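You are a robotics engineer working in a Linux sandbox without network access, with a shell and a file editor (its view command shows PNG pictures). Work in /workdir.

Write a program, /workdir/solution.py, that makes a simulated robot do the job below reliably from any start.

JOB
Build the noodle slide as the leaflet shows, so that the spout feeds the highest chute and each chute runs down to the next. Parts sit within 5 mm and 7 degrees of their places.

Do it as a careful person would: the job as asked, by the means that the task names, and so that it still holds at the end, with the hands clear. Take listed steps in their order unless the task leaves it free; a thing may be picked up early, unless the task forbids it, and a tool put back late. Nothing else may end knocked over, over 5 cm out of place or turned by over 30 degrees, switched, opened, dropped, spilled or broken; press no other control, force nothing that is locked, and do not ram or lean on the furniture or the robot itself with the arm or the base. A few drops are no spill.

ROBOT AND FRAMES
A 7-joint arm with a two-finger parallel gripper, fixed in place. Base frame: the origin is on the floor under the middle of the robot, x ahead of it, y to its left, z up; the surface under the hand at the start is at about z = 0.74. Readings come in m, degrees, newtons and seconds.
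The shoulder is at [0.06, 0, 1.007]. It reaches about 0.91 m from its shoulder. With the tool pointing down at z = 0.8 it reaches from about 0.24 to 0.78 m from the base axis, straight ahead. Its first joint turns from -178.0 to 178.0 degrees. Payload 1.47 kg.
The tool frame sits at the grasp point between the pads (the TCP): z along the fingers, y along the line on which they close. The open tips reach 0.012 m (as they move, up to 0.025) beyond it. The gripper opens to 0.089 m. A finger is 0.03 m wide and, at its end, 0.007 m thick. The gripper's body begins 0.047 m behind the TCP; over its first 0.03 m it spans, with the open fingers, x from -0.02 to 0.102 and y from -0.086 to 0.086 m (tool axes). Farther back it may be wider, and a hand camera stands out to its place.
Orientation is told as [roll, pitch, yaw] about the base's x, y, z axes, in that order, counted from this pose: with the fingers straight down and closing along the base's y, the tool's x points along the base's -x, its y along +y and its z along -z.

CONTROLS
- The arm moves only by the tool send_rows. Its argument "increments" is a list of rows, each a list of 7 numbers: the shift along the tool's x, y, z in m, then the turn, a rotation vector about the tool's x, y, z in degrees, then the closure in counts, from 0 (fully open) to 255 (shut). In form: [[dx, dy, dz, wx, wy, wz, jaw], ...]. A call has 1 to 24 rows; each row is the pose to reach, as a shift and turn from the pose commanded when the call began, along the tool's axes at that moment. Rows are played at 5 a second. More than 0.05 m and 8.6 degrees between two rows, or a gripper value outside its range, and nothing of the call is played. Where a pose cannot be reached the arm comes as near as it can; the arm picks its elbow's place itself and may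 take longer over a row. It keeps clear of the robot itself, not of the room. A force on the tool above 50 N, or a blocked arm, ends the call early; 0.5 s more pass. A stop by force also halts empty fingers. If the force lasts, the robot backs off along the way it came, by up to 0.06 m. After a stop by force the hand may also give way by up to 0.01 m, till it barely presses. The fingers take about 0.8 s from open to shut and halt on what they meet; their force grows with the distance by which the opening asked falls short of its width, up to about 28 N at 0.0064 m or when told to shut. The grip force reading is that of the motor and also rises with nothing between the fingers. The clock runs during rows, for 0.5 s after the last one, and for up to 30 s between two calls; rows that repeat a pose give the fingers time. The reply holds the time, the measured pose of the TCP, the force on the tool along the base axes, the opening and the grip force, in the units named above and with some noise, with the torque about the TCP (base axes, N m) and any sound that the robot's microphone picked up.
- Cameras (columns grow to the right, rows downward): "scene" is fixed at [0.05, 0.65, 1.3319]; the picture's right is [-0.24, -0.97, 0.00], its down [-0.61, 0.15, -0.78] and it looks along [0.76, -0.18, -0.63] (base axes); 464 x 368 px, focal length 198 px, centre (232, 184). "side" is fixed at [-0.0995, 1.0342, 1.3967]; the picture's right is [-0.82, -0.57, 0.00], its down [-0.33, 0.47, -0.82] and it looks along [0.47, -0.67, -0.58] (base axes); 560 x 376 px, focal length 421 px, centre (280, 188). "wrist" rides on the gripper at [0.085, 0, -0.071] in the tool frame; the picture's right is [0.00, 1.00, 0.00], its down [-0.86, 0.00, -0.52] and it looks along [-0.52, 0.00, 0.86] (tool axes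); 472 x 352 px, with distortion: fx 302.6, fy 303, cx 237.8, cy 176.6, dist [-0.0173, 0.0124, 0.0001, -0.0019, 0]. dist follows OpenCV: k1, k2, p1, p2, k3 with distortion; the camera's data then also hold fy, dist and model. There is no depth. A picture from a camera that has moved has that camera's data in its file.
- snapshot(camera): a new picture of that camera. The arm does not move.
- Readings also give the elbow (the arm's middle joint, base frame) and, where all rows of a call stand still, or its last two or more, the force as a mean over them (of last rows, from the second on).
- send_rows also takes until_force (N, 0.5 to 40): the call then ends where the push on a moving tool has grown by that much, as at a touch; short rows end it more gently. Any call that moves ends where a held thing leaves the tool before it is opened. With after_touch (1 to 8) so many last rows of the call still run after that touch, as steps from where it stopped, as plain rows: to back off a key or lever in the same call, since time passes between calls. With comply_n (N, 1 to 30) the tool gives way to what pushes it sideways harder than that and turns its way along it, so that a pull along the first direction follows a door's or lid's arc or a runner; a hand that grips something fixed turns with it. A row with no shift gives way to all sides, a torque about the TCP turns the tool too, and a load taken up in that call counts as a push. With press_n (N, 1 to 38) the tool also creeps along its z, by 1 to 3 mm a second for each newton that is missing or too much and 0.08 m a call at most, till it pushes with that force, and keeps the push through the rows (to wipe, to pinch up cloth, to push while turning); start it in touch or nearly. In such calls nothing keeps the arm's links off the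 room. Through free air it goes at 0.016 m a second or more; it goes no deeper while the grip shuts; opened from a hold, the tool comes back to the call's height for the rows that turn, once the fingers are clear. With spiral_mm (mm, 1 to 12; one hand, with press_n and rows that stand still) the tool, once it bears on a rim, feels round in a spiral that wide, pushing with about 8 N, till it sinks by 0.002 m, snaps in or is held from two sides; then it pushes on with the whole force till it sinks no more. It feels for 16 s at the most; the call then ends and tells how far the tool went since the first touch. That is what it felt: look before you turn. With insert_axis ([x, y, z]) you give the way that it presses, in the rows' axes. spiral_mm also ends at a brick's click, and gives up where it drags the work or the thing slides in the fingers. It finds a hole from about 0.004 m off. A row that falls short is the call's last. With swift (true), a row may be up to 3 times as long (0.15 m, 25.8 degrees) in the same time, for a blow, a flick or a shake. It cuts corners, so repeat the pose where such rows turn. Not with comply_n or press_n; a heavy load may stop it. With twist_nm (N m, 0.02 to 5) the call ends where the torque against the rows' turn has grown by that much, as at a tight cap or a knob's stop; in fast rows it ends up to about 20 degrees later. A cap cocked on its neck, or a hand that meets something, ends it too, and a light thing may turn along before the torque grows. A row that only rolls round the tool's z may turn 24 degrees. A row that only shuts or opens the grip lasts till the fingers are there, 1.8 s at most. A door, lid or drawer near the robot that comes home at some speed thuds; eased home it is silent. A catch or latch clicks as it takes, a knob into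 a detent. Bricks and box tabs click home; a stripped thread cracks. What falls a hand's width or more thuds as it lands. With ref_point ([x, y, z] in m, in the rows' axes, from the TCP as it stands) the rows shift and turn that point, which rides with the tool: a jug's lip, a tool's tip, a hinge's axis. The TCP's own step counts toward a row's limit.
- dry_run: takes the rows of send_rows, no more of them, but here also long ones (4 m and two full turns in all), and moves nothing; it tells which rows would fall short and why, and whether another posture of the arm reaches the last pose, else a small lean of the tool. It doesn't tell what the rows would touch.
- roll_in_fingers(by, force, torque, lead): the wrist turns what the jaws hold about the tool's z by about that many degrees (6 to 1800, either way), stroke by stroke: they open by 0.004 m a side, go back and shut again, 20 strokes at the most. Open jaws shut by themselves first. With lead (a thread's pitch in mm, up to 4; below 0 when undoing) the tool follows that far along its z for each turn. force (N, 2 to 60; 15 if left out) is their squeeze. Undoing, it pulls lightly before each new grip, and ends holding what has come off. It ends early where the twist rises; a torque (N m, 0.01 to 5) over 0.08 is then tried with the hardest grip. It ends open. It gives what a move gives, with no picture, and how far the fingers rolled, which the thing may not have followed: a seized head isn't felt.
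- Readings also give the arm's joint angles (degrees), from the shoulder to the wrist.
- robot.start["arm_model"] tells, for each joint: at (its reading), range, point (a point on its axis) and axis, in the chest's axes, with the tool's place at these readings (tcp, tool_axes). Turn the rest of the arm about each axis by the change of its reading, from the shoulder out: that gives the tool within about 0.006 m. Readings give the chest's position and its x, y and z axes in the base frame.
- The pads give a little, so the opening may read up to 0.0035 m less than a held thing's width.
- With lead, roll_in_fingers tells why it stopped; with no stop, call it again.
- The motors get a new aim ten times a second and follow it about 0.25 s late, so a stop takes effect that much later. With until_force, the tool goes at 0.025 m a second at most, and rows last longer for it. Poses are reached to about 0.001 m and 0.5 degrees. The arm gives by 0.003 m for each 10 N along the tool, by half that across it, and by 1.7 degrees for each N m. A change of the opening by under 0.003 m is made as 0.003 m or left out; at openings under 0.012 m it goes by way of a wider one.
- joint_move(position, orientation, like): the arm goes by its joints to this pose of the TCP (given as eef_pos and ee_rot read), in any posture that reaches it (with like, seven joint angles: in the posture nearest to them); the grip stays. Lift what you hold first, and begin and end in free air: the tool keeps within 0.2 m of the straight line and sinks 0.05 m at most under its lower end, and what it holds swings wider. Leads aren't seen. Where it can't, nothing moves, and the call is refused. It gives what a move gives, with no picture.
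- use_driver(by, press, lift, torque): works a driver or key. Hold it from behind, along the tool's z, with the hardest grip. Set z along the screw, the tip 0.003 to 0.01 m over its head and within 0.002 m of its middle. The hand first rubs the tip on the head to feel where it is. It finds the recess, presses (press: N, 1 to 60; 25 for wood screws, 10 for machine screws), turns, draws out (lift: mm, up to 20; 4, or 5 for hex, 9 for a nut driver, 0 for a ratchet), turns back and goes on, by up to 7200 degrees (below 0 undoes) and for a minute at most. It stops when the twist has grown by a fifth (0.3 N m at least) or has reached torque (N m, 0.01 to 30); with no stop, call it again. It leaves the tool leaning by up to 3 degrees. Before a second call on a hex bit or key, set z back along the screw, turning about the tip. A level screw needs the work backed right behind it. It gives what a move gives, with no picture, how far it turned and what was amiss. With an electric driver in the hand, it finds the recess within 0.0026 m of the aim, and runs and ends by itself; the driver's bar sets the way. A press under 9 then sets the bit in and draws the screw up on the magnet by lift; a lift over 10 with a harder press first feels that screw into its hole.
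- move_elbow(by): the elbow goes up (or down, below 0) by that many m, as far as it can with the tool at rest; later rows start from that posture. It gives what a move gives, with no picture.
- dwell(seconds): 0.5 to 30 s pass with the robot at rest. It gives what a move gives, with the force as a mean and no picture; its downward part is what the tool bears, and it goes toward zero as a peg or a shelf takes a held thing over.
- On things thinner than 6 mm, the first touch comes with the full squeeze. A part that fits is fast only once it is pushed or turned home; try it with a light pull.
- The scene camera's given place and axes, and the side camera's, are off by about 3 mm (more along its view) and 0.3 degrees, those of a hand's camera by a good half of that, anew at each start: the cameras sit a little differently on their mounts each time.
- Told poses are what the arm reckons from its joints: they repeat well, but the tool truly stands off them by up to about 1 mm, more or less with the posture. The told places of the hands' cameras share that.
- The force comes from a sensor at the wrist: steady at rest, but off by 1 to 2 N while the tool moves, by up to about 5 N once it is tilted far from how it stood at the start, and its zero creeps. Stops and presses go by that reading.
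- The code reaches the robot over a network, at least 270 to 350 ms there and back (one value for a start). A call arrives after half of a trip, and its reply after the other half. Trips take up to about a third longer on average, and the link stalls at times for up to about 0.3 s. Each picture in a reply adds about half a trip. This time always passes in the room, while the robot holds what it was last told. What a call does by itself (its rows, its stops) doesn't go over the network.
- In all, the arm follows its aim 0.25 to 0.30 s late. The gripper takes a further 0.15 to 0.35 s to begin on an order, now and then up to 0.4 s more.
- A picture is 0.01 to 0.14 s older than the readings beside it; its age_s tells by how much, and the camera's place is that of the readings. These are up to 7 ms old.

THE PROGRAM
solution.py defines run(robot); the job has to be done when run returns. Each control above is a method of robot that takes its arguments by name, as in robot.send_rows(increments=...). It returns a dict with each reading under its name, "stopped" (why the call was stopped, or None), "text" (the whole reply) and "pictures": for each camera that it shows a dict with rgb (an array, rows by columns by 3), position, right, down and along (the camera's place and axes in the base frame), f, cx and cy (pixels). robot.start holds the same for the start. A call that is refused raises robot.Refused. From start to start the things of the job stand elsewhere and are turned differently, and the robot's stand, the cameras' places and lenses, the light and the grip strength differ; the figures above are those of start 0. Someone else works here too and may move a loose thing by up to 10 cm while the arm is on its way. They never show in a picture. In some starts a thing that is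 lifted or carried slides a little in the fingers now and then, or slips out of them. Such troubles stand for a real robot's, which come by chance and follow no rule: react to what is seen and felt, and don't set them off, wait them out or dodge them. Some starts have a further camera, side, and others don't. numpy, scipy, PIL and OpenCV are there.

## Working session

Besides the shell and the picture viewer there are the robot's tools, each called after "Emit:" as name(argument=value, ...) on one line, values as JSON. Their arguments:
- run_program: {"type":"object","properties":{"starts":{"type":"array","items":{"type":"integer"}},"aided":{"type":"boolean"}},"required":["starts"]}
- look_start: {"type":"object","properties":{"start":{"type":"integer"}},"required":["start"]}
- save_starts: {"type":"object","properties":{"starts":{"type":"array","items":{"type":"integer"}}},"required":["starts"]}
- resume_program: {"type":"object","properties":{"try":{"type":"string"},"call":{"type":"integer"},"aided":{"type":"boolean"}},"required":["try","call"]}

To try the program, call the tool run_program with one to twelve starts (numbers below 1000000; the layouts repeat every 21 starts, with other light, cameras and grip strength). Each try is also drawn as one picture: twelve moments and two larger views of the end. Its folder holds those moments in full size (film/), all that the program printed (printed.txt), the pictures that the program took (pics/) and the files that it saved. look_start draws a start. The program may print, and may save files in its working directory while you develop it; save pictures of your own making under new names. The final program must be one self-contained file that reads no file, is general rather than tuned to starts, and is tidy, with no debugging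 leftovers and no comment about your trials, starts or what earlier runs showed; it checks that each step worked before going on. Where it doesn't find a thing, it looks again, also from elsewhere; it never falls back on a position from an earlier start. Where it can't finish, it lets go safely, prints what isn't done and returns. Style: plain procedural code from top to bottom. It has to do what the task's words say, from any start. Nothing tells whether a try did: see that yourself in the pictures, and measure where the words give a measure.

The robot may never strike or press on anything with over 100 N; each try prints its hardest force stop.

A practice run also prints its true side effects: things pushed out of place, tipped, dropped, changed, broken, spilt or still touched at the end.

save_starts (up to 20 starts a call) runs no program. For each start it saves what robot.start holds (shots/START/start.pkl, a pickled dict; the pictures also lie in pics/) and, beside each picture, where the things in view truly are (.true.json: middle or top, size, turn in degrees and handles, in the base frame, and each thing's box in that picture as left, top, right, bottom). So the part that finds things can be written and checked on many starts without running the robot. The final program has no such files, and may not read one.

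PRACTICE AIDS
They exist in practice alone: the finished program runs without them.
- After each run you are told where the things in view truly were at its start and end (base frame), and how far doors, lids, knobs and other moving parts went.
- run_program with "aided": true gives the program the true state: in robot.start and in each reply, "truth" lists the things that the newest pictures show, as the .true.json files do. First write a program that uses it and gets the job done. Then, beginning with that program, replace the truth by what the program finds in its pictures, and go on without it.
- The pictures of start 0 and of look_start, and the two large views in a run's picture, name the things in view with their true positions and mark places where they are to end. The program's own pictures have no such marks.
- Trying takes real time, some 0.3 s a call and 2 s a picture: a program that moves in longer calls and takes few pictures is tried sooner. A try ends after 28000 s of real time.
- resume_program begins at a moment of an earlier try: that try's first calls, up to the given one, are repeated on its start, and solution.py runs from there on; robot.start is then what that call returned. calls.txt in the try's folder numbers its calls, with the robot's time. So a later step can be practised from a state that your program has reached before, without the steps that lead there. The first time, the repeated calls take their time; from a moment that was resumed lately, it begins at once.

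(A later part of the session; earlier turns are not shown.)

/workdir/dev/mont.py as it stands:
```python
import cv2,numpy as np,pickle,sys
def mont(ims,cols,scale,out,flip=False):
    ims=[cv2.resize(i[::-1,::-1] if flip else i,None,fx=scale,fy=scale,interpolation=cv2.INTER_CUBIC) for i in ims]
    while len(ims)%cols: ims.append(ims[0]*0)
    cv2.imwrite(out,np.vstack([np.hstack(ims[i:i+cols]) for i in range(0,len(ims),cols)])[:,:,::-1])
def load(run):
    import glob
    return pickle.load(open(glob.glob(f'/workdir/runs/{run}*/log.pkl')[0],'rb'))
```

View /workdir/v/a.png

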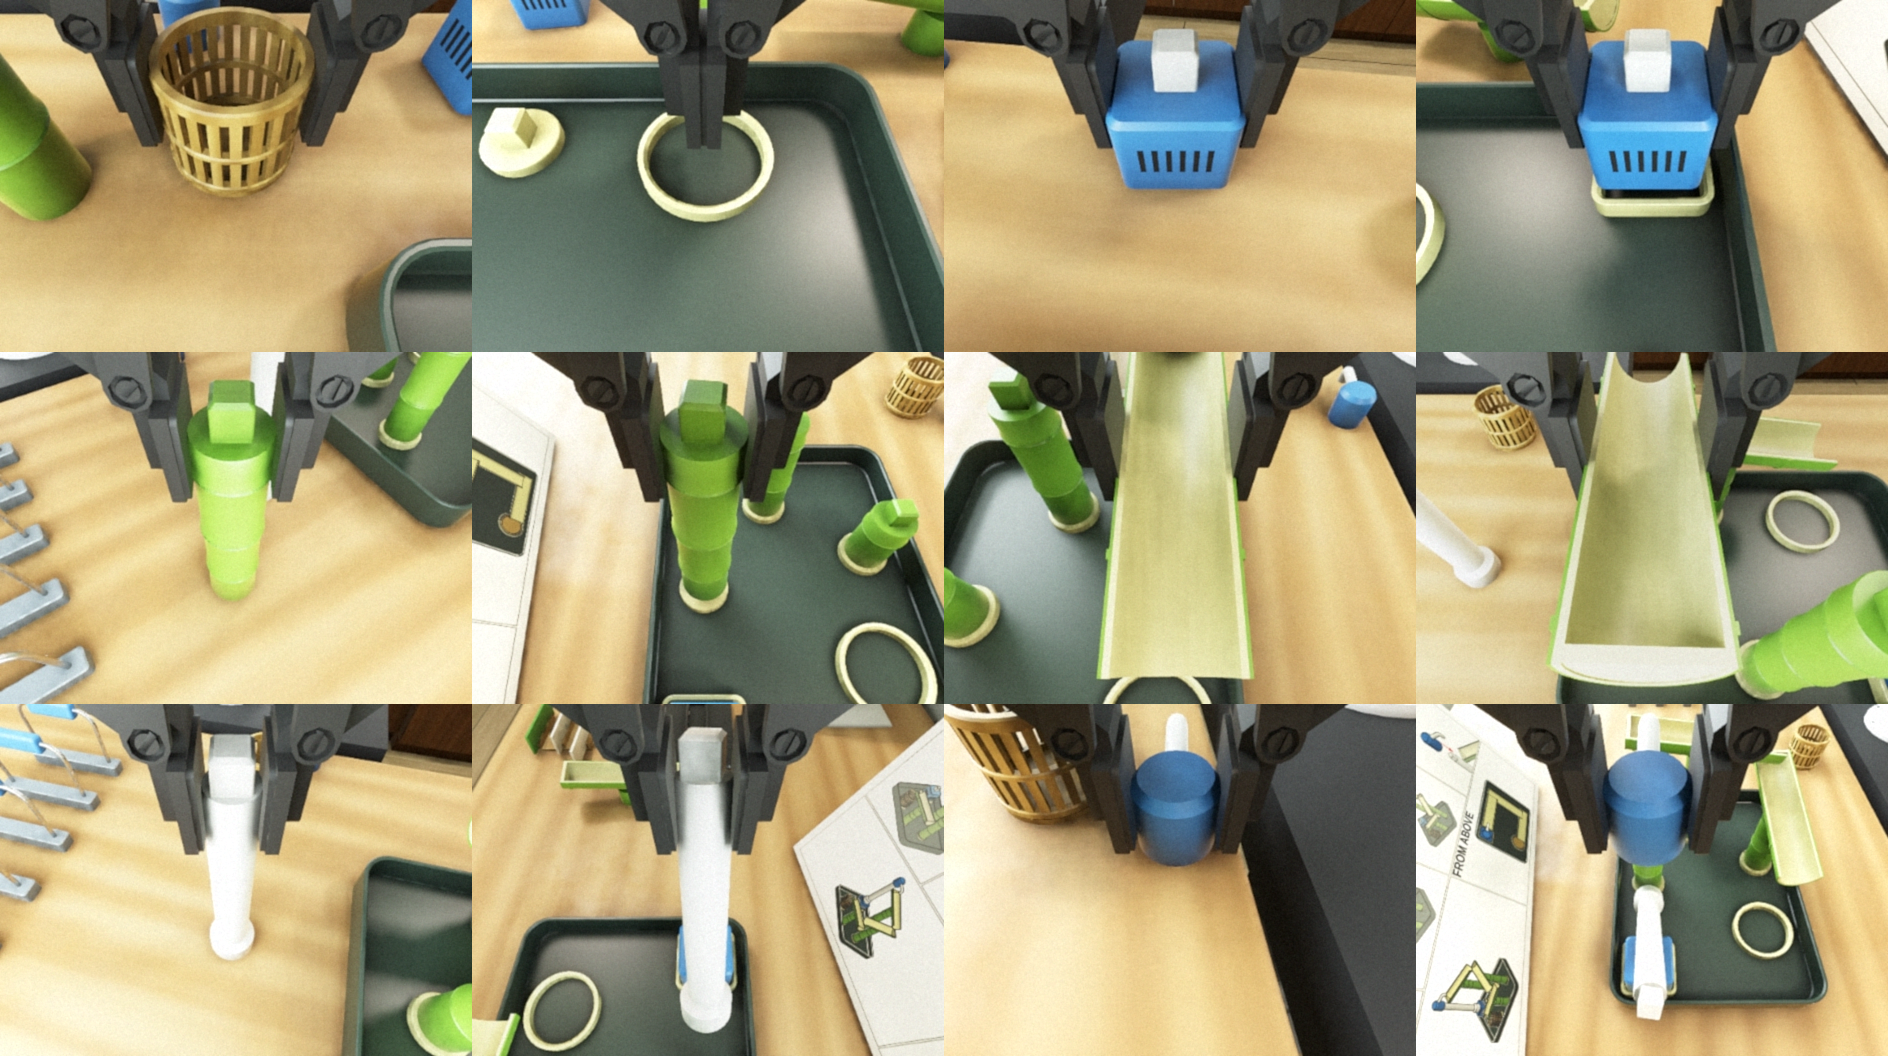

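```bash
cd /workdir; sed -n 7,11p runs/009_start8/printed.txt | cut -c1-420; grep -E "0.0397|0.022|0.0217" runs/009_start8/printed.txt | grep -v None | cut -c1-300
```

```text
go [0.29  0.152 0.78 ] -> [0.2898, 0.1515, 0.7805] [0.1, -0.2, -179.8] [31.4, -13.3, 2.3, 168.0, 1.3, 25.5, 32.3] [-0.2, 0.1, 0.3] [-0.01, -0.03, 0.01] 0.0719 0.2 None
go [0.2898 0.1515 0.7805] -> [0.2901, 0.1516, 0.7805] [0.0, -0.2, -179.8] [31.4, -13.2, 2.3, 168.0, 1.4, 25.4, 32.2] [-0.8, -0.5, 2.9] [0.01, 0.02, 0.01] 0.0524 27.6 None
go [0.29  0.152 1.   ] -> [0.289, 0.152, 0.9988] [-0.2, 0.2, 179.7] [32.0, -41.1, 1.2, 146.6, 0.9, 74.2, 33.0] [-0.1, -0.4, -0.3] [0.06, -0.01, 0.01] 0.0524 27.7 None
jgo [0.3865 0.385  1.    ] [ 50.   6.   0. 105.  -0.  70.  50.] -> [0.3386, 0.2426, 1.019] [0.9, -0.4, -179.7] [39.5, -20.6, 1.4, 128.7, 0.1, 72.8, 40.5] [-1.7, 4.6, -6.8] [-0.51, -0.07, 0.0] 0.0195 1.9 the held thing left the tool; the commanded pose is now the measured one
go [0.3865 0.385  0.7997] -> [0.3921, 0.3809, 0.8054] [-0.6, 0.5, 179.4] [42.5, 19.7, 6.6, 120.7, -3.5, 39.0, 51.9] [-0.1, -0.1, 0.3] [0.01, 0.0, 0.0] 0.0 16.4 None
```

```bash
cd /workdir
mkdir -p src; cat > src/a_head.py <<'EOF'
"""Builds the noodle slide: finds the parts with the hand camera, then seats them in the leaflet's order."""
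from types import SimpleNamespace

import cv2
import numpy as np
from scipy import ndimage
from scipy.spatial.transform import Rotation

TABLE = 0.74
FULL_OPEN = 0.0887
DOWN = np.diag([-1.0, 1.0, -1.0, 1.0])
S = SimpleNamespace()


# ---------------------------------------------------------------- frames

def frame(x=0.0, y=0.0, z=0.0, yaw=0.0, pitch=0.0, roll=0.0):
    T = np.eye(4)
    T[:3, :3] = Rotation.from_euler('xyz', [roll, pitch, yaw], degrees=True).as_matrix()
    T[:3, 3] = x, y, z
    return T


def inverse(T):
    return np.linalg.inv(T)


def apply(T, points):
    return points @ np.swapaxes(T[..., :3, :3], -1, -2) + (T[:3, 3] if T.ndim == 2 else T[..., None, :3, 3])


def shifted(T, by):
    T = T.copy()
    T[..., :3, 3] += by
    return T


def angle_between(A, B):
    return np.degrees(np.arccos(np.clip(((A[..., :3, :3] * B[..., :3, :3]).sum((-1, -2)) - 1) / 2, -1, 1)))


def tilt_of(T):
    return np.degrees(np.arccos(np.clip(T[..., 2, 2], -1, 1)))


def yaw_of(T):
    return np.degrees(np.arctan2(T[..., 1, 0], T[..., 0, 0]))


def unit(v):
    return v / (np.linalg.norm(v, axis=-1, keepdims=True) + 1e-12)


EOF
cat > src/c_arm.py <<'EOF'
# ---------------------------------------------------------------- the arm: kinematics, clearance, paths

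def forward(q):
    """Tool frames, joint points and joint axes for rows of joint angles."""
    arm = S.arm
    turn = np.radians(np.atleast_2d(q) - arm['at'])
    R, t = np.tile(np.eye(3), (len(turn), 1, 1)), np.tile(S.chest, (len(turn), 1))
    points, axes = [], []
    for j in range(7):
        points.append(R @ arm['point'][j] + t)
        axes.append(R @ arm['axis'][j])
        K = np.cross(np.eye(3), arm['axis'][j])
        R = R @ (np.eye(3) + np.sin(turn[:, j, None, None]) * K + (1 - np.cos(turn[:, j, None, None])) * (K @ K))
        t = points[-1] - R @ arm['point'][j]
    T = np.tile(np.eye(4), (len(turn), 1, 1))
    T[:, :3, :3], T[:, :3, 3] = R @ arm['tool_axes'].T, R @ arm['tcp'] + t
    return T, np.stack(points, 1), np.stack(axes, 1)


def solve(goals, q, steps=40):
    """Joint angles near q for the tool frames, and which of them are reached."""
    low, high = S.arm['range'][:, 0] + 7, S.arm['range'][:, 1] - 4
    low[3], high[6] = 33, high[6] - 3
    q = np.clip(np.broadcast_to(q, (len(goals), 7)), low, high)
    for step in range(steps):
        T, points, axes = forward(q)
        spin = np.cross(T[:, :3, :3], goals[:, :3, :3], axis=1).sum(2) / 2
        miss = np.hstack([goals[:, :3, 3] - T[:, :3, 3], 0.25 * spin])
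        J = np.concatenate([np.cross(axes, T[:, None, :3, 3] - points), 0.25 * axes], 2)
        pull = -np.radians(q) * [0, 0, 0.15, 0, 0.05, 0, 0] * (step < steps - 20)
        rest = miss - (pull[:, None] @ J)[:, 0]
        dq = pull + (J @ np.linalg.solve(J.transpose(0, 2, 1) @ J + 1e-4 * np.eye(6), rest[..., None]))[..., 0]
        q = np.clip(q + np.degrees(dq) / np.maximum(1, np.abs(dq).max(1, keepdims=True) / 0.4), low, high)
    return q, (np.linalg.norm(miss, axis=1) < 0.001) & (angle_between(T, goals) < 5)


def postures(goals):
    """An easy posture for each tool frame and how awkward it is (inf where there is none)."""
    out = goals[:, :3, 3] - 0.2 * goals[:, :3, 2] - S.shoulder
    q = np.tile([0.0, 15, 0, 100, 0, 65, 0], (len(goals), 1))
    q[:, 0] = np.degrees(np.arctan2(out[:, 1], out[:, 0]))
    M = forward(q)[0][:, :3, :3].transpose(0, 2, 1) @ goals[:, :3, :3]
    q[:, 6] = np.degrees(np.arctan2(M[:, 1, 0] - M[:, 0, 1], M[:, 0, 0] + M[:, 1, 1]))
    q, ok = solve(goals, q)
    cost = (np.maximum(0, 60 - q[:, 3]) / 15 + np.maximum(0, q[:, 3] - 165) / 10 + np.maximum(0, 25 - q[:, 5]) / 10
            + np.maximum(0, abs(q[:, 6]) - 130) / 20 + abs(q[:, 4]) / 60 + abs(q[:, 2]) / 40)
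    return q, np.where(ok, cost, np.inf)


def tip_depth(width):
    return 0.0255 - (width - 0.02) ** 2 / 0.365


def hand_boxes(width):
    """The hand at this opening as boxes in the tool frame; the first two are the pads."""
    h, tip = width / 2, tip_depth(width)
    side = [[(-0.015, h, tip - 0.047), (0.015, h + 0.0075, tip)],
            [(-0.009, h + 0.005, tip - 0.05), (0.009, h + 0.014, tip - 0.011)],
            [(-0.015, h - 0.001, tip - 0.07), (0.015, h + 0.022, tip - 0.04)],
            [(-0.012, h, -0.08), (0.012, h + 0.045, tip - 0.052)]]
    fingers = [box for (a, b, c), (d, e, f) in side for box in ([(a, b, c), (d, e, f)], [(a, -e, c), (d, -b, f)])]
    return np.array(fingers + [[(-0.026, -0.052, -0.085), (0.026, 0.052, -0.046)],
                               [(-0.04, -0.052, -0.15), (0.04, 0.052, -0.085)],
                               [(-0.064, -0.02, -0.115), (-0.03, 0.02, -0.065)],
                               [(0.064, -0.02, -0.095), (0.106, 0.02, -0.052)],
                               [(0.03, -0.012, -0.12), (0.08, 0.012, -0.075)],
                               [(-0.047, -0.047, -0.3), (0.047, 0.062, -0.15)]])


def box_gap(T, boxes, cloud):
    """The least distance from boxes in frame T to the cloud, counted up to 4 cm."""
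    local = (cloud - T[:3, 3]) @ T[:3, :3]
    local = local[((local > boxes[:, 0].min(0) - 0.04) & (local < boxes[:, 1].max(0) + 0.04)).all(1), None]
    out = np.maximum(boxes[:, 0] - local, local - boxes[:, 1])
    return (np.linalg.norm(np.maximum(out, 0), axis=2) + np.minimum(out.max(2), 0)).min(initial=0.04)


def lowest(T, boxes):
    return T[..., 2, 3] + (boxes * T[..., None, None, 2, :3]).min(-2).sum(-1).min(-1)


def clearances(q, width, cloud, held=None):
    """For each row of joint angles, the gap from arm, hand and held part to the cloud and the table."""
    tools, points, _ = forward(q)
    boxes = hand_boxes(width)
    column = np.array([(*S.shoulder[:2], z) for z in np.arange(TABLE, 1.08, 0.03)])
    for T, P in zip(tools, points):
        balls = np.array([P[3] + (P[4] - P[3]) * s for s in (0.2, 0.5, 0.75, 1)] + [(P[4] + P[6] - 0.1 * T[:3, 2]) / 2])
        high = cloud[cloud[:, 2] > balls[:, 2].min() - 0.12]
        gap = min(np.linalg.norm(high[:, None] - balls, axis=2).min(initial=1) - 0.075, balls[:, 2].min() - 0.075 - S.floor,
                  box_gap(T, boxes, cloud), lowest(T, boxes) - S.floor + 0.004,
                  box_gap(T, boxes + [[-0.07] * 3, [0.07] * 3], column))
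        if held is not None:
            load, grip = held
            gap = min(gap, box_gap(T @ grip, load, cloud), lowest(T @ grip, load) - S.floor + 0.004)
        yield gap


def path_clear(qs, width, cloud, held, margin):
    """Whether straight joint moves through qs keep the margin, or near their ends what those have."""
    dense = [qs[0]]
    for a, b in zip(qs, qs[1:]):
        dense += list(np.linspace(a, b, 2 + int((abs(b - a) * [0.7, 0.7, 0.5, 0.5, 0.3, 0.3, 0.15]).sum()))[1:])
    dense = np.array(dense)
    places = forward(dense)[0][:, :3, 3]
    run = np.r_[0, np.cumsum(np.linalg.norm(np.diff(places, axis=0), axis=1) + 0.0015 * abs(np.diff(dense[:, 6])))]
    first, last = clearances(dense[[0, -1]], width, cloud, held)
    need = np.minimum(margin, np.minimum(first - 0.003 + 0.1 * run, last - 0.003 + 0.1 * (run[-1] - run)))
    order = np.argsort(np.arange(len(dense)) % 5, kind='stable')
    return all(gap >= least for gap, least in zip(clearances(dense[order], width, cloud, held), need[order]))


def raised(q, heights):
    """Postures near q with the tool at these heights, drawn in toward the shoulder where the reach asks for it."""
    T = forward(q)[0][0]
    inward = unit((S.shoulder - T[:3, 3]) * [1, 1, 0])
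    pulls = (0, 0.015, 0.03, 0.06, 0.1, 0.15, 0.22, -0.04, -0.1)
    goals = np.array([shifted(T, inward * d + [0, 0, max(0, z - T[2, 3])]) for z in heights for d in pulls])
    found, ok = solve(goals, q, 20)
    found, ok = found.reshape(len(heights), -1, 7), ok.reshape(len(heights), -1)
    return [row[good.argmax()] if good.any() else None for row, good in zip(found, ok)]


def routes(start, goal, width, cloud, held=None):
    """Clear joint paths from start to goal, the lowest first."""
    margin = 0.012 if held else 0.02
    if path_clear([start, goal], width, cloud, held, margin):
        yield [goal]
    ends = forward([start, goal])[0][:, 2, 3]
    heights = ends.min() + np.array([0.02, 0.04, 0.06, 0.09, 0.12, 0.16, 0.2, 0.25, 0.3, 0.36, 0.43])
    middles = raised((start + goal) / 2, heights)
    for z, a, middle, b in zip(heights, raised(start, heights), middles, raised(goal, heights)):
        if a is None or b is None:
            continue
        for via in ([], [middle]) if middle is not None else ([],):
            path = [a] * int(z > ends[0] + 0.004) + via + [b] * int(z > ends[1] + 0.004) + [goal]
            if path_clear([start] + path, width, cloud, held, margin):
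                yield path
                break


# ---------------------------------------------------------------- moving

def tool():
    return frame(*S.reading['eef_pos'], *S.reading['ee_rot'][::-1]) @ DOWN


def joints():
    return np.array(S.reading['joint angles'], float)


def counts(width):
    return int(np.clip(round(255 * (1 - width / FULL_OPEN)), 0, 255))


def rows_to(goal, step):
    move = inverse(tool()) @ goal
    turn = Rotation.from_matrix(move[:3, :3]).as_rotvec(degrees=True)
    n = max(1, int(np.ceil(max(np.linalg.norm(move[:3, 3]) / step, np.linalg.norm(turn) / 6))))
    n = min(n, 22)
    return [[*(move[:3, 3] * k / n).tolist(), *(turn * k / n).tolist(), S.jaw] for k in range(1, n + 1)]


def line(goal, step=0.025, **options):
    """Moves the tool straight to a frame; returns why it stopped, if it did."""
    rows = rows_to(goal, step)
    S.reading = S.robot.send_rows(increments=rows + rows[-1:] * (not options), **options)
    return S.reading['stopped']


def set_jaw(width):
    S.jaw = counts(width)
    S.reading = S.robot.send_rows(increments=[[0, 0, 0, 0, 0, 0, S.jaw]] * 3)


def travel(goal, q, cloud, held=None):
    """Goes to a tool frame in posture q along a clear path; returns whether it arrived."""
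    for attempt in range(3):
        paths = routes(joints(), q, S.reading['grip_width'], cloud, held)
        path = next((p for k, p in enumerate(paths) if k >= attempt), None)
        if path is None:
            return False
        try:
            for via in path:
                T = goal if via is path[-1] else forward(via)[0][0]
                turn = Rotation.from_matrix((T @ DOWN)[:3, :3]).as_euler('xyz', degrees=True)
                S.reading = S.robot.joint_move(position=T[:3, 3].tolist(), orientation=turn.tolist(), like=via.tolist())
                if S.reading['stopped']:
                    return False
            return True
        except S.robot.Refused as refusal:
            log('refused', refusal)
    return False


EOF
cat > dev/survey_test.py <<'EOF'
import pickle
def log(*a): print(*a)
LOG=[]
def snap(name):
    r=S.robot.snapshot(camera='wrist'); LOG.append((name,dict(r,reading=S.reading))); return r
def camera_poses(target,dist,azimuths,elevations):
    return np.array([frame(*target,yaw=az,pitch=el)@frame(-dist)@np.array([[0,0,1,0],[1,0,0,0],[0,1,0,0],[0,0,0,1.]])@inverse(S.mount) for az in azimuths for el in elevations])
def run(robot):
    S.robot=robot; S.reading=robot.start; S.jaw=0; S.floor=1.04
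    S.arm={k:np.array(v,float) for k,v in robot.start['arm_model'].items()}; S.chest=np.array(robot.start['chest position']); S.shoulder=S.chest+S.arm['point'][1]
    p=robot.start['pictures']['wrist']; C=np.eye(4); C[:3]=np.c_[p['right'],p['down'],p['along'],p['position']]; S.mount=inverse(tool())@C
    none=np.zeros((0,3))
    T=tool(); T[2,3]=1.12; line(T)
    basin=None
    for az in (60,20,-20,-60):
        t=S.shoulder*[1,1,0]+[.55*np.cos(np.radians(az)),.55*np.sin(np.radians(az)),TABLE]
        G=camera_poses(t,.52,[az+180],[90]); q,c=postures(G)
        if not travel(G[0],q[0],none): print('no travel',az,c)
        r=snap(f'a{az}')
        for th in r['truth']:
            if th['name']=='slide basin': basin=frame(*th['centre'][:2],TABLE,th['yaw'])
    for u,v,du,dv in [(-.3,.12,.1,-.15),(-.3,-.12,-.05,-.1),(-.25,0,.25,0),(0,-.1,0,.15),(0,.05,0,-.3),(.25,0,-.25,0),(.3,-.1,.1,-.12),(.3,.12,.05,.05)]:
        t=apply(basin,np.array([u,v,0.])); want=apply(basin,np.array([u+du,v+dv,.45]))
        G=np.concatenate([camera_poses(t,d,np.arange(0,360,15),[45,55,65,75,85,95,105,115]) for d in (.45,.52,.6)]); q,c=postures(G)
        c=c*.3+np.linalg.norm((G@S.mount)[:,:3,3]-want,axis=1)*15+abs(q[:,6]-joints()[6])/200+100*(lowest(G,hand_boxes(FULL_OPEN))<1.065)
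        i=c.argmin()
        if not travel(G[i],q[i],none): print('no travel',u,v,c[i])
        snap(f'b{u},{v}')
    pickle.dump([('start',robot.start)]+LOG,open('log.pkl','wb'))
EOF
cat src/a_head.py src/c_arm.py dev/survey_test.py > solution.py
```

```text
(no output)
```

Emit:
run_program(starts=[15,17], aided=true)

```text
start 15: the program crashed; ended at 16 s after 9 calls; force stops 0; side effects: none; picture: runs/010_start15/film.png
truly, at the start (base frame, m): short post middle [0.594, 0.151, 0.772], turned -139.0 degrees; bamboo chute middle [0.466, 0.64, 0.766], turned -94.0 degrees; medium post middle [0.461, 0.126, 0.794], turned 29.0 degrees; bamboo chute middle [0.573, 0.652, 0.766], turned -59.0 degrees; tall post middle [0.68, 0.158, 0.815], turned 99.0 degrees; bamboo chute middle [0.677, 0.622, 0.766], turned -92.0 degrees; noodle strainer middle [0.379, 0.595, 0.764], turned -63.0 degrees; water pump middle [0.403, 0.223, 0.767], turned -7.0 degrees; riser pipe middle [0.641, 0.069, 0.823], turned -77.0 degrees; spout head middle [0.433, 0.439, 0.756], turned 157.0 degrees; plate hoop middle [0.43, -0.065, 0.776], turned -180.0 degrees; plate hoop middle [0.482, -0.065, 0.776], turned -180.0 degrees; peg tip middle [0.425, -0.19, 0.751], turned 90.0 degrees; plate hoop middle [0.534, -0.065, 0.776], turned -180.0 degrees; peg tip middle [0.425, -0.245, 0.751], turned 90.0 degrees; plate hoop middle [0.586, -0.065, 0.776], turned -180.0 degrees
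truly, at the end (base frame, m): short post middle [0.594, 0.151, 0.772], turned -139.0 degrees; bamboo chute middle [0.466, 0.64, 0.766], turned -94.0 degrees; medium post middle [0.461, 0.126, 0.794], turned 29.0 degrees; bamboo chute middle [0.573, 0.652, 0.766], turned -59.0 degrees; tall post middle [0.68, 0.158, 0.815], turned 99.0 degrees; bamboo chute middle [0.677, 0.622, 0.766], turned -92.0 degrees; noodle strainer middle [0.379, 0.595, 0.764], turned -63.0 degrees; water pump middle [0.403, 0.223, 0.767], turned -7.0 degrees; riser pipe middle [0.641, 0.069, 0.823], turned -77.0 degrees; spout head middle [0.433, 0.439, 0.756], turned 157.0 degrees; peg tip middle [0.425, -0.3, 0.751], turned 90.0 degrees; chopstick cup middle [0.53, -0.53, 0.78], turned -90.0 degrees
Traceback (most recent call last):
  File "solution.py", line 271, in run
    t=apply(basin,np.array([u,v,0.])); want=apply(basin,np.array([u+du,v+dv,.45]))
  File "solution.py", line 29, in apply
    return points @ np.swapaxes(T[..., :3, :3], -1, -2) + (T[:3, 3] if T.ndim == 2 else T[..., None, :3, 3])
                                ~^^^^^^^^^^^^^
TypeError: 'NoneType' object is not subscriptable

start 17: the program crashed; ended at 16 s after 9 calls; force stops 0; side effects: none; picture: runs/010_start17/film.png
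truly, at the start (base frame, m): short post middle [0.253, -0.448, 0.772], turned -105.0 degrees; bamboo chute middle [0.572, -0.135, 0.766], turned -140.0 degrees; medium post middle [0.386, -0.47, 0.794], turned 171.0 degrees; bamboo chute middle [0.738, -0.152, 0.766], turned -49.0 degrees; tall post middle [0.475, -0.516, 0.815], turned -153.0 degrees; bamboo chute middle [0.861, -0.23, 0.766], turned -134.0 degrees; noodle strainer middle [0.691, -0.009, 0.764], turned -164.0 degrees; water pump middle [0.445, -0.264, 0.767], turned -65.0 degrees; riser pipe middle [0.383, -0.623, 0.823], turned 111.0 degrees; spout head middle [0.319, -0.392, 0.756], turned -175.0 degrees; plain divider middle [0.81, 0.097, 0.759], turned -135.0 degrees; short divider middle [0.836, 0.072, 0.759], turned -135.0 degrees; divider stand middle [0.836, 0.072, 0.746], turned -135.0 degrees; long divider middle [0.861, 0.046, 0.759], turned -135.0 degrees
truly, at the end (base frame, m): short post middle [0.253, -0.448, 0.772], turned -105.0 degrees; bamboo chute middle [0.572, -0.135, 0.766], turned -140.0 degrees; medium post middle [0.386, -0.47, 0.794], turned 171.0 degrees; bamboo chute middle [0.738, -0.152, 0.766], turned -49.0 degrees; tall post middle [0.475, -0.516, 0.815], turned -153.0 degrees; bamboo chute middle [0.861, -0.23, 0.766], turned -134.0 degrees; noodle strainer middle [0.691, -0.009, 0.764], turned -164.0 degrees; water pump middle [0.445, -0.264, 0.767], turned -65.0 degrees; riser pipe middle [0.383, -0.623, 0.823], turned 111.0 degrees; spout head middle [0.319, -0.392, 0.756], turned -175.0 degrees; plate hoop middle [0.187, -0.562, 0.776], turned 135.0 degrees; plate hoop middle [0.224, -0.599, 0.776], turned 135.0 degrees; plate hoop middle [0.261,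 -0.636, 0.776], turned 135.0 degrees
Traceback (most recent call last):
  File "solution.py", line 271, in run
    t=apply(basin,np.array([u,v,0.])); want=apply(basin,np.array([u+du,v+dv,.45]))
  File "solution.py", line 29, in apply
    return points @ np.swapaxes(T[..., :3, :3], -1, -2) + (T[:3, 3] if T.ndim == 2 else T[..., None, :3, 3])
                                ~^^^^^^^^^^^^^
TypeError: 'NoneType' object is not subscriptable
```

```bash
cd /workdir; python3 -c "
import sys,glob; sys.path.insert(0,'dev')
from mont import *
mont([cv2.imread(f)[:,:,::-1] for s in (15,17) for f in sorted(glob.glob(f'runs/010_start{s}/pics/*wrist.png'))[1:]],4,.8,'v/a.png')"
```

```text
(no output)
```

View /workdir/v/a.png

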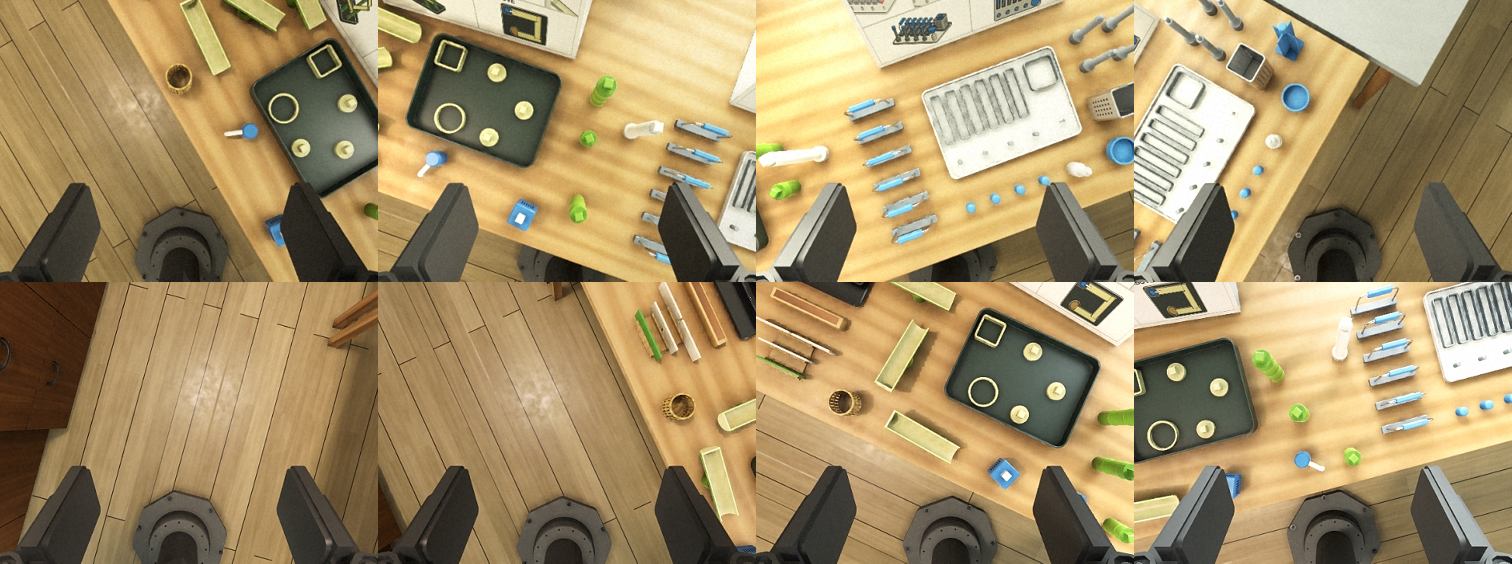

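```bash
cd /workdir; cat > src/b_shapes.py <<'EOF'
# ---------------------------------------------------------------- shapes of the kit (given in mm)

GREEN, PALE, BLUE, WHITE, WICKER, DARK = range(6)
SHOULDERS = {'short post': 50, 'medium post': 93, 'tall post': 136, 'riser': 152, 'pump': 40}
PEGS = {'short post': (30, -69.5), 'medium post': (80, 8), 'tall post': (0, 63)}
RING, PUMP_FRAME, BASIN_FLOOR, PEG_FOOT = (-60, -59.5), (-101, 63), 7.5, 13.2


def circle(r, z, n=32):
    a = np.arange(n) * 2 * np.pi / n
    return np.c_[r * np.cos(a), r * np.sin(a), np.full(n, z)]


def oblong(half_x, half_y, r, z):
    a = np.radians(np.linspace(0, 90, 5 if r else 1) + 90 * np.arange(4)[:, None])
    sx, sy = np.array([[1, -1, -1, 1], [1, 1, -1, -1]])[..., None]
    return np.c_[(sx * (half_x - r) + r * np.cos(a)).ravel(), (sy * (half_y - r) + r * np.sin(a)).ravel(), np.full(a.size, z)]


def trough(r, x):
    a = np.linspace(0, np.pi, 14)
    return np.c_[np.full(14, x), -r * np.cos(a), -r * np.sin(a)]


def loft(rings, colour, at=np.eye(4), hollow=False, creases=True):
    """A closed solid through rings of equal length; a hollow one joins its last ring to its first."""
    n, m = len(rings[0]), len(rings)
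    faces = []
    for k in range(m if hollow else m - 1):
        for i in range(n):
            a, b, c, d = k * n + i, k * n + (i + 1) % n, (k + 1) % m * n + (i + 1) % n, (k + 1) % m * n + i
            faces += [(a, b, c), (a, c, d)]
    for i in range(0 if hollow else n // 2 - 1):
        for a, b, c in ((i, i + 1, n - 2 - i), (i, n - 2 - i, n - 1 - i)):
            faces += [(a, c, b), ((m - 1) * n + a, (m - 1) * n + b, (m - 1) * n + c)]
    return apply(at, np.vstack(rings)) / 1000, np.array(faces), colour, creases


def lathe(profile, colour, at=np.eye(4), hollow=False):
    return loft([circle(r, z) for r, z in profile], colour, at, hollow)


def peg(z, colour, at=np.eye(4)):
    return loft([oblong(7, 7, 0, z), oblong(7, 7, 0, z + 12.5), oblong(5.7, 5.7, 0, z + 14)], colour, at)


def shape(solids):
    """Triangles, boxes, points on the edges and points on the skin of a group of solids."""
    rng = np.random.default_rng(0)
    triangles, colours, edges = [], [], []
    for number, (vertices, faces, colour, creases) in enumerate(solids):
        corners = vertices[faces]
        normals = unit(np.cross(corners[:, 1] - corners[:, 0], corners[:, 2] - corners[:, 0]) * 1e6)
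        sides = {}
        for k, face in enumerate(faces):
            for i in range(3):
                sides.setdefault(tuple(sorted((face[i], face[i - 1]))), []).append(k)
        for (a, b), (k, m) in sides.items():
            along, bend = vertices[b] - vertices[a], normals[k] @ normals[m]
            n = max(1, round(np.linalg.norm(along) / 0.002)) * (bend < 0.9999)
            edges += [np.r_[vertices[a] + along * (i + 0.5) / n, unit(along), normals[k], normals[m], creases and bend < 0.85, number]
                      for i in range(n)]
        triangles.append(corners)
        colours += [colour] * len(faces)
    triangles, edges = np.vstack(triangles), np.array(edges)
    areas = np.cross(triangles[:, 1] - triangles[:, 0], triangles[:, 2] - triangles[:, 0]) / 2
    size = np.linalg.norm(areas, axis=1)
    pick = rng.choice(len(size), int(size.sum() / 0.004 ** 2), p=size / size.sum())
    return SimpleNamespace(triangles=triangles, colours=np.array(colours), edge=edges[:, :3], along=edges[:, 3:6],
                           normals=edges[:, 6:12].reshape(-1, 2, 3), crease=edges[:, 12] > 0, solid=edges[:, 13],
                           skin=(triangles[pick] * rng.dirichlet([1, 1, 1], len(pick))[..., None]).sum(1),
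                           boxes=np.array([[v.min(0), v.max(0)] for v, _, _, _ in solids]))


def kit_shapes():
    """Each part stands on its origin with its socket along z; a part's peg is its first solid."""
    solids = {}
    for name in PEGS:
        top = SHOULDERS[name]
        nodes = [p for z in np.arange(34, top, 42.5) for p in ((15, z - 3), (16, z), (15, z + 3))]
        solids[name] = [peg(top, GREEN), lathe([(15, 0), *nodes, (15, top)], GREEN)]
    solids['riser'] = [peg(152, WHITE), lathe([(11, 17), (11, 152)], WHITE), lathe([(16, 0), (16, 17)], WHITE)]
    solids['pump'] = [peg(39.7, WHITE), loft([oblong(22, 22, 5, 0), oblong(22, 22, 5, 37.7), oblong(20, 20, 3, 39.7)], BLUE)]
    solids['strainer'] = [lathe([(22.8, 4), (25, 4), (25, 43.5), (26, 43.5), (26, 47.3), (22.8, 47.3)], WICKER, hollow=True),
                          lathe([(25, 0), (25, 4)], WICKER)]
    bend = [frame(39.5 + 6.3 * np.sin(np.radians(a)), 0, 18 + 6.3 * np.cos(np.radians(a)), pitch=90 + a) for a in range(0, 91, 18)]
    pipe = [frame(15, 0, 24.3, pitch=90), *bend, frame(45.8, 0, 11.6, pitch=180)]
    solids['spout'] = [lathe([(16, 0), (16, 28), (13, 32)], BLUE), loft([apply(T, circle(4.5, 0, 16)) for T in pipe], WHITE)]
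    slope = frame(z=42, pitch=7)
    solids['chute'] = [loft([np.vstack([trough(19.2, x), trough(17, x)[::-1]]) for x in (-70.8, 75.2)], PALE, slope),
                       loft([trough(19.2, x) for x in (-74.6, -70.8)], PALE, slope),
                       loft([np.vstack([trough(20, x), trough(19.2, x)[::-1]]) for x in (-74.6, 75.2)], GREEN, slope, creases=False),
                       lathe([(15.8, 0), (15.8, 22)], GREEN)]
    solids['basin'] = [lathe([(26.8, BASIN_FLOOR), (31.1, BASIN_FLOOR), (31.1, 14.4), (26.8, 14.4)], PALE, frame(*RING), True),
                       loft([oblong(w, w, r, z) for w, r, z in ((22.4, 2, BASIN_FLOOR), (26.4, 6, BASIN_FLOOR), (26.4, 6, 18.7), (22.4, 2, 18.7))],
                            PALE, frame(*PUMP_FRAME), True)]
    for place in PEGS.values():
        solids['basin'] += [peg(PEG_FOOT, PALE, frame(*place)), lathe([(19, BASIN_FLOOR), (19, PEG_FOOT)], PALE, frame(*place))]
    solids['basin wall'] = [loft([oblong(137 - d, 102 - d, 20 - d, z) for d, z in ((4, 7), (4, 0), (0, 0), (0, 30), (4, 30))], DARK, hollow=True),
                            loft([oblong(133, 98, 16, z) for z in (0, 7)], DARK)]
    return {name: shape(group) for name, group in solids.items()}


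EOF
cat > src/d_see.py <<'EOF'
# ---------------------------------------------------------------- pictures and fitting shapes to them

def camera_frame(picture):
    T = np.eye(4)
    u, _, v = np.linalg.svd(np.c_[picture['right'], picture['down'], picture['along']])
    T[:3, :3], T[:3, 3] = u @ v, picture['position']
    return T


def make_view(picture, width):
    K = np.array([[picture['f'], 0, picture['cx']], [0, picture.get('fy', picture['f']), picture['cy']], [0, 0, 1]])
    size = picture['rgb'].shape[1::-1]
    maps = cv2.initUndistortRectifyMap(K, np.array(picture.get('dist', [0] * 5), float), None, K, size, cv2.CV_32FC1)
    rgb = cv2.remap(np.ascontiguousarray(picture['rgb']), *maps, cv2.INTER_CUBIC, borderMode=cv2.BORDER_REPLICATE)
    view = SimpleNamespace(told=camera_frame(picture), K=K, size=size, rgb=rgb, width=width,
                           image=cv2.GaussianBlur(rgb.astype(np.float32), (0, 0), 0.7))
    view.fingers = np.zeros(size[::-1], np.uint8)
    for low, high in hand_boxes(width)[:8]:
        corners = np.array(np.meshgrid(*zip(low - 0.0005, high + 0.0005))).reshape(3, -1).T
        outline = pixels(view, apply(inverse(S.mount @ S.trim), corners))
        cv2.fillConvexPoly(view.fingers, cv2.convexHull(outline.round().astype(np.int32)), 1)
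    view.fingers = cv2.dilate(view.fingers, np.ones((5, 5), np.uint8)) > 0
    return view


def to_camera(view):
    return inverse(view.told @ S.trim)


def pixels(view, points):
    return points[..., :2] / np.maximum(points[..., 2:], 0.01) * np.diag(view.K)[:2] + view.K[:2, 2]


def in_picture(view, spots, border=4):
    """Which picture points are inside the frame and not behind a finger."""
    inside = ((spots > border) & (spots < np.array(view.size) - 1 - border)).all(-1)
    at = np.where(inside[..., None], spots, 0).round().astype(int)
    return inside & ~view.fingers[at[..., 1], at[..., 0]]


def covered(points, triangles):
    """Which points (camera frame) lie behind one of the triangles."""
    triangles = triangles[np.linalg.det(triangles) < -1e-12]
    if not len(triangles) or not len(points):
        return np.zeros(len(points), bool)
    shares = inverse(triangles.transpose(0, 2, 1)).astype(np.float32) @ points.T.astype(np.float32)
    return ((shares.min(1) >= 0) & (shares.sum(1) > 1 + 0.0006 / np.linalg.norm(points, axis=1))).any(0)


def visible_edges(kind, T, view, others=()):
    """Numbers of the shape's edge points that show in the view; others are (kind, frame) that may hide them."""
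    model, camera = S.shapes[kind], to_camera(view)
    M = camera @ T
    facing = ((inverse(M)[:3, 3] - model.edge)[:, None] * model.normals).sum(2) > 0
    shown = np.flatnonzero((facing[:, 0] != facing[:, 1]) | (model.crease & facing.all(1)))
    points = apply(M, model.edge[shown])
    keep = in_picture(view, pixels(view, points)) & (points[:, 2] > 0.02)
    for other, at in [(kind, T), *others]:
        if not keep.any():
            break
        outline = pixels(view, apply(camera @ at, S.shapes[other].skin[::10]))
        spots = pixels(view, points)
        near = keep & ((spots > outline.min(0) - 15) & (spots < outline.max(0) + 15)).all(1)
        if near.any():
            keep[near] = ~covered(points[near], apply(camera @ at, S.shapes[other].triangles))
    return shown[keep]


def edge_matches(kind, T, view, shown, reach):
    """For each edge point the nearest clear edge in the picture: its place, the normal and a weight."""
    model, M = S.shapes[kind], to_camera(view) @ T
    spots = pixels(view, apply(M, model.edge[shown]))
    along = unit(1e4 * (pixels(view, apply(M, model.edge[shown] + 1e-4 * model.along[shown])) - spots))
    across = along[:, ::-1] * [1, -1]
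    if not len(shown):
        return spots, across, np.zeros(0)
    steps = np.arange(-reach - 0.75, reach + 0.76, 0.25)
    strip = 0
    for k in (-1.5, 0, 1.5):
        at = ((spots + k * along)[:, None] + steps[:, None] * across[:, None]).astype(np.float32)
        strip = strip + cv2.remap(view.image, at, None, cv2.INTER_CUBIC, borderMode=cv2.BORDER_REPLICATE) / 3
    slope = np.linalg.norm(strip[:, 4:] - strip[:, :-4], axis=2)
    before, middle, after, steps = slope[:, :-2], slope[:, 1:-1], slope[:, 2:], steps[3:-3]
    merit = ((middle >= before) & (middle > after)) * middle / (middle + 15) * np.exp(-0.5 * (steps / reach) ** 2)
    best = np.arange(len(shown)), merit.argmax(1)
    a, b, c = before[best], middle[best], after[best]
    offset = steps[best[1]] + 0.25 * np.clip(0.5 * (a - c) / np.minimum(a - 2 * b + c, -1e-6), -1, 1)
    return spots + offset[:, None] * across, across, (merit.max(1) > 0) * b ** 2 / (b ** 2 + 36)


def nudge(x):
    T = np.eye(4)
    T[:3, :3], T[:3, 3] = Rotation.from_rotvec(x[3:]).as_matrix(), x[:3]
    return T


def robust_step(misses, weights, x, spread, scale):
    """One robust least-squares step on x, which is drawn toward zero by its spread."""
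    miss = misses(x)
    J = np.array([(misses(x + 1e-5 * e) - miss) / 1e-5 for e in np.eye(len(x))]).T * spread
    step = np.zeros(len(x))
    for _ in range(6):
        w = weights / (1 + ((miss + J @ step) / scale) ** 2)
        step = -np.linalg.solve(J.T @ (J * w[:, None]) + 4 * np.eye(len(x)), J.T @ (w * miss) + 4 * x / spread)
    return x + step * spread


def fit(kind, T, views, spread, others=(), axes=None, reaches=(5, 3, 2, 1.5, 1.5)):
    """Moves the shape onto the pictures' edges. spread: how freely it shifts (m) and turns (rad) in the frame axes."""
    axes = frame(*T[:3, 3]) if axes is None else axes
    local, x, spread = inverse(axes) @ T, np.zeros(6), np.array(spread) + 1e-7
    edge, cameras = S.shapes[kind].edge, [to_camera(view) for view in views]
    for reach in reaches:
        shown = [visible_edges(kind, T, view, others) for view in views]
        found = [edge_matches(kind, T, view, k, reach) for view, k in zip(views, shown)]

        def misses(x):
            at = axes @ nudge(x) @ local
            return np.concatenate([((pixels(view, apply(camera @ at, edge[k])) - spots) * across).sum(1)
                                   for view, camera, k, (spots, across, _) in zip(views, cameras, shown, found)])

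        x = robust_step(misses, np.concatenate([w for _, _, w in found]), x, spread, 0.35 * reach)
        T = axes @ nudge(x) @ local
    return T


def edge_score(kind, T, views, others=(), solid=None):
    """The share of the shape's visible edges that the pictures confirm, and how many points that rests on."""
    marks = []
    for view in views:
        shown = visible_edges(kind, T, view, others)
        shown = shown if solid is None else shown[S.shapes[kind].solid[shown] == solid]
        spots, across, weight = edge_matches(kind, T, view, shown, 1.5)
        miss = ((pixels(view, apply(to_camera(view) @ T, S.shapes[kind].edge[shown])) - spots) * across).sum(1)
        marks += list(weight * np.exp(-0.5 * (miss / 0.8) ** 2))
    return sum(marks) / max(1, len(marks)), len(marks)


def flattened(view, image, plane, size, cell):
    """The picture laid onto a plane, as a grid of this size and cell that is centred on the plane's origin."""
    grid = np.array([[cell, 0, -cell * (size[0] - 1) / 2], [0, cell, -cell * (size[1] - 1) / 2], [0, 0, 0], [0, 0, 1]])
    return cv2.warpPerspective(image, view.K @ (to_camera(view) @ plane)[:3] @ grid, size,
                               flags=cv2.INTER_LINEAR | cv2.WARP_INVERSE_MAP, borderMode=cv2.BORDER_REPLICATE)


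def spot_basin(view):
    """The frame at which the empty basin's pattern fits this view best, and how well."""
    x, y = np.meshgrid(np.arange(-37, 38) * 4.0, np.arange(-28, 29) * 4.0)
    pattern = np.where((abs(x) > 139) | (abs(y) > 103), 0.6, 0.0)
    pattern[abs(np.hypot(x - RING[0], y - RING[1]) - 29) < 3] = 1
    pattern[abs(np.maximum(abs(x - PUMP_FRAME[0]), abs(y - PUMP_FRAME[1])) - 24.5) < 3] = 1
    for px, py in PEGS.values():
        pattern[np.hypot(x - px, y - py) < 19] = 1
    pattern = cv2.GaussianBlur(pattern.astype(np.float32), (0, 0), 1.2)
    bright = cv2.GaussianBlur(view.image[..., 0], (0, 0), 2)
    eye, along = view.told[:3, 3], view.told[:3, 2]
    middle = eye + along * (TABLE + 0.018 - eye[2]) / along[2]
    best = (-1, None)
    for yaw in range(0, 360, 4):
        plane = frame(*middle, yaw=yaw)
        match = cv2.matchTemplate(flattened(view, bright, plane, (235, 217), 0.004), pattern, cv2.TM_CCOEFF_NORMED)
        _, score, _, (i, j) = cv2.minMaxLoc(match)
        if score > best[0]:
            best = (score, plane @ frame((i - 80) * 0.004, (j - 80) * 0.004, -0.018))
    return best


EOF
python3 - <<'EOF'
s=open('/workdir/dev/survey_test.py').read()
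s=s.replace("""        for th in r['truth']:
            if th['name']=='slide basin': basin=frame(*th['centre'][:2],TABLE,th['yaw'])
""","""        v=make_view(r['pictures']['wrist'],FULL_OPEN); sc,T=spot_basin(v); LOG[-1][1]['spot']=(sc,T)
        if sc>best: best=sc; basin=fit('basin',T,[v],[.01,.01,0,0,0,.05])
    print(round(best,2),basin[:2,3].round(4),yaw_of(basin).round(1))
""").replace("    basin=None\n","    basin=None; best=0; S.trim=np.eye(4); S.shapes=kit_shapes()\n")
s=s.replace("""    pickle.dump""","""    for az,el,d in ((0,60,.3),(120,75,.27),(240,60,.3)):
        S.floor=.92
        G=camera_poses(basin[:3,3],d+.08,np.arange(-30,31,15)+az+yaw_of(basin)+90,[el,el+10,el+20]); q,c=postures(G); i=(c+100*(lowest(G,hand_boxes(FULL_OPEN))<.95)).argmin()
        if not travel(G[i],q[i],none): print('no travel',az,c[i])
        snap(f'c{az}')
    pickle.dump""")
open('/workdir/dev/survey_test.py','w').write(s)
EOF
cat src/a_head.py src/b_shapes.py src/c_arm.py src/d_see.py dev/survey_test.py > solution.py
```

```text
(no output)
```

Emit:
run_program(starts=[15,17], aided=true)

```text
start 15: the program ran to its end; ended at 65 s after 33 calls; force stops 0; side effects: none; picture: runs/011_start15/film.png
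truly, at the start (base frame, m): short post middle [0.594, 0.151, 0.772], turned -139.0 degrees; bamboo chute middle [0.466, 0.64, 0.766], turned -94.0 degrees; medium post middle [0.461, 0.126, 0.794], turned 29.0 degrees; bamboo chute middle [0.573, 0.652, 0.766], turned -59.0 degrees; tall post middle [0.68, 0.158, 0.815], turned 99.0 degrees; bamboo chute middle [0.677, 0.622, 0.766], turned -92.0 degrees; noodle strainer middle [0.379, 0.595, 0.764], turned -63.0 degrees; water pump middle [0.403, 0.223, 0.767], turned -7.0 degrees; riser pipe middle [0.641, 0.069, 0.823], turned -77.0 degrees; spout head middle [0.433, 0.439, 0.756], turned 157.0 degrees; plate hoop middle [0.43, -0.065, 0.776], turned -180.0 degrees; plate hoop middle [0.482, -0.065, 0.776], turned -180.0 degrees; peg tip middle [0.425, -0.19, 0.751], turned 90.0 degrees; plate hoop middle [0.534, -0.065, 0.776], turned -180.0 degrees; peg tip middle [0.425, -0.245, 0.751], turned 90.0 degrees; plate hoop middle [0.586, -0.065, 0.776], turned -180.0 degrees
truly, at the end (base frame, m): short post middle [0.594, 0.151, 0.772], turned -139.0 degrees; bamboo chute middle [0.466, 0.64, 0.766], turned -94.0 degrees; medium post middle [0.461, 0.126, 0.794], turned 29.0 degrees; bamboo chute middle [0.573, 0.652, 0.766], turned -59.0 degrees; tall post middle [0.68, 0.158, 0.815], turned 99.0 degrees; bamboo chute middle [0.677, 0.622, 0.766], turned -92.0 degrees; noodle strainer middle [0.379, 0.595, 0.764], turned -63.0 degrees; water pump middle [0.403, 0.223, 0.767], turned -7.0 degrees; riser pipe middle [0.641, 0.069, 0.823], turned -77.0 degrees; spout head middle [0.433, 0.439, 0.756], turned 157.0 degrees; slide basin middle [0.595, 0.375, 0.755], turned -90.0 degrees; leaflet middle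 [0.827, 0.448, 0.873], turned -87.0 degrees
0.78 [0.5968 0.3757] -89.6

start 17: the program ran to its end; ended at 57 s after 31 calls; force stops 0; side effects: none; picture: runs/011_start17/film.png
truly, at the start (base frame, m): short post middle [0.253, -0.448, 0.772], turned -105.0 degrees; bamboo chute middle [0.572, -0.135, 0.766], turned -140.0 degrees; medium post middle [0.386, -0.47, 0.794], turned 171.0 degrees; bamboo chute middle [0.738, -0.152, 0.766], turned -49.0 degrees; tall post middle [0.475, -0.516, 0.815], turned -153.0 degrees; bamboo chute middle [0.861, -0.23, 0.766], turned -134.0 degrees; noodle strainer middle [0.691, -0.009, 0.764], turned -164.0 degrees; water pump middle [0.445, -0.264, 0.767], turned -65.0 degrees; riser pipe middle [0.383, -0.623, 0.823], turned 111.0 degrees; spout head middle [0.319, -0.392, 0.756], turned -175.0 degrees; plain divider middle [0.81, 0.097, 0.759], turned -135.0 degrees; short divider middle [0.836, 0.072, 0.759], turned -135.0 degrees; divider stand middle [0.836, 0.072, 0.746], turned -135.0 degrees; long divider middle [0.861, 0.046, 0.759], turned -135.0 degrees
truly, at the end (base frame, m): short post middle [0.253, -0.448, 0.772], turned -105.0 degrees; bamboo chute middle [0.572, -0.135, 0.766], turned -140.0 degrees; medium post middle [0.386, -0.47, 0.794], turned 171.0 degrees; bamboo chute middle [0.738, -0.152, 0.766], turned -49.0 degrees; tall post middle [0.475, -0.516, 0.815], turned -153.0 degrees; bamboo chute middle [0.861, -0.23, 0.766], turned -134.0 degrees; noodle strainer middle [0.691, -0.009, 0.764], turned -164.0 degrees; water pump middle [0.445, -0.264, 0.767], turned -65.0 degrees; riser pipe middle [0.383, -0.623, 0.823], turned 111.0 degrees; spout head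 middle [0.319, -0.392, 0.756], turned -175.0 degrees; slide basin middle [0.615, -0.368, 0.755], turned -135.0 degrees; leaflet middle [0.834, -0.534, 0.873], turned -140.0 degrees
0.83 [ 0.6154 -0.3666] -135.1
```

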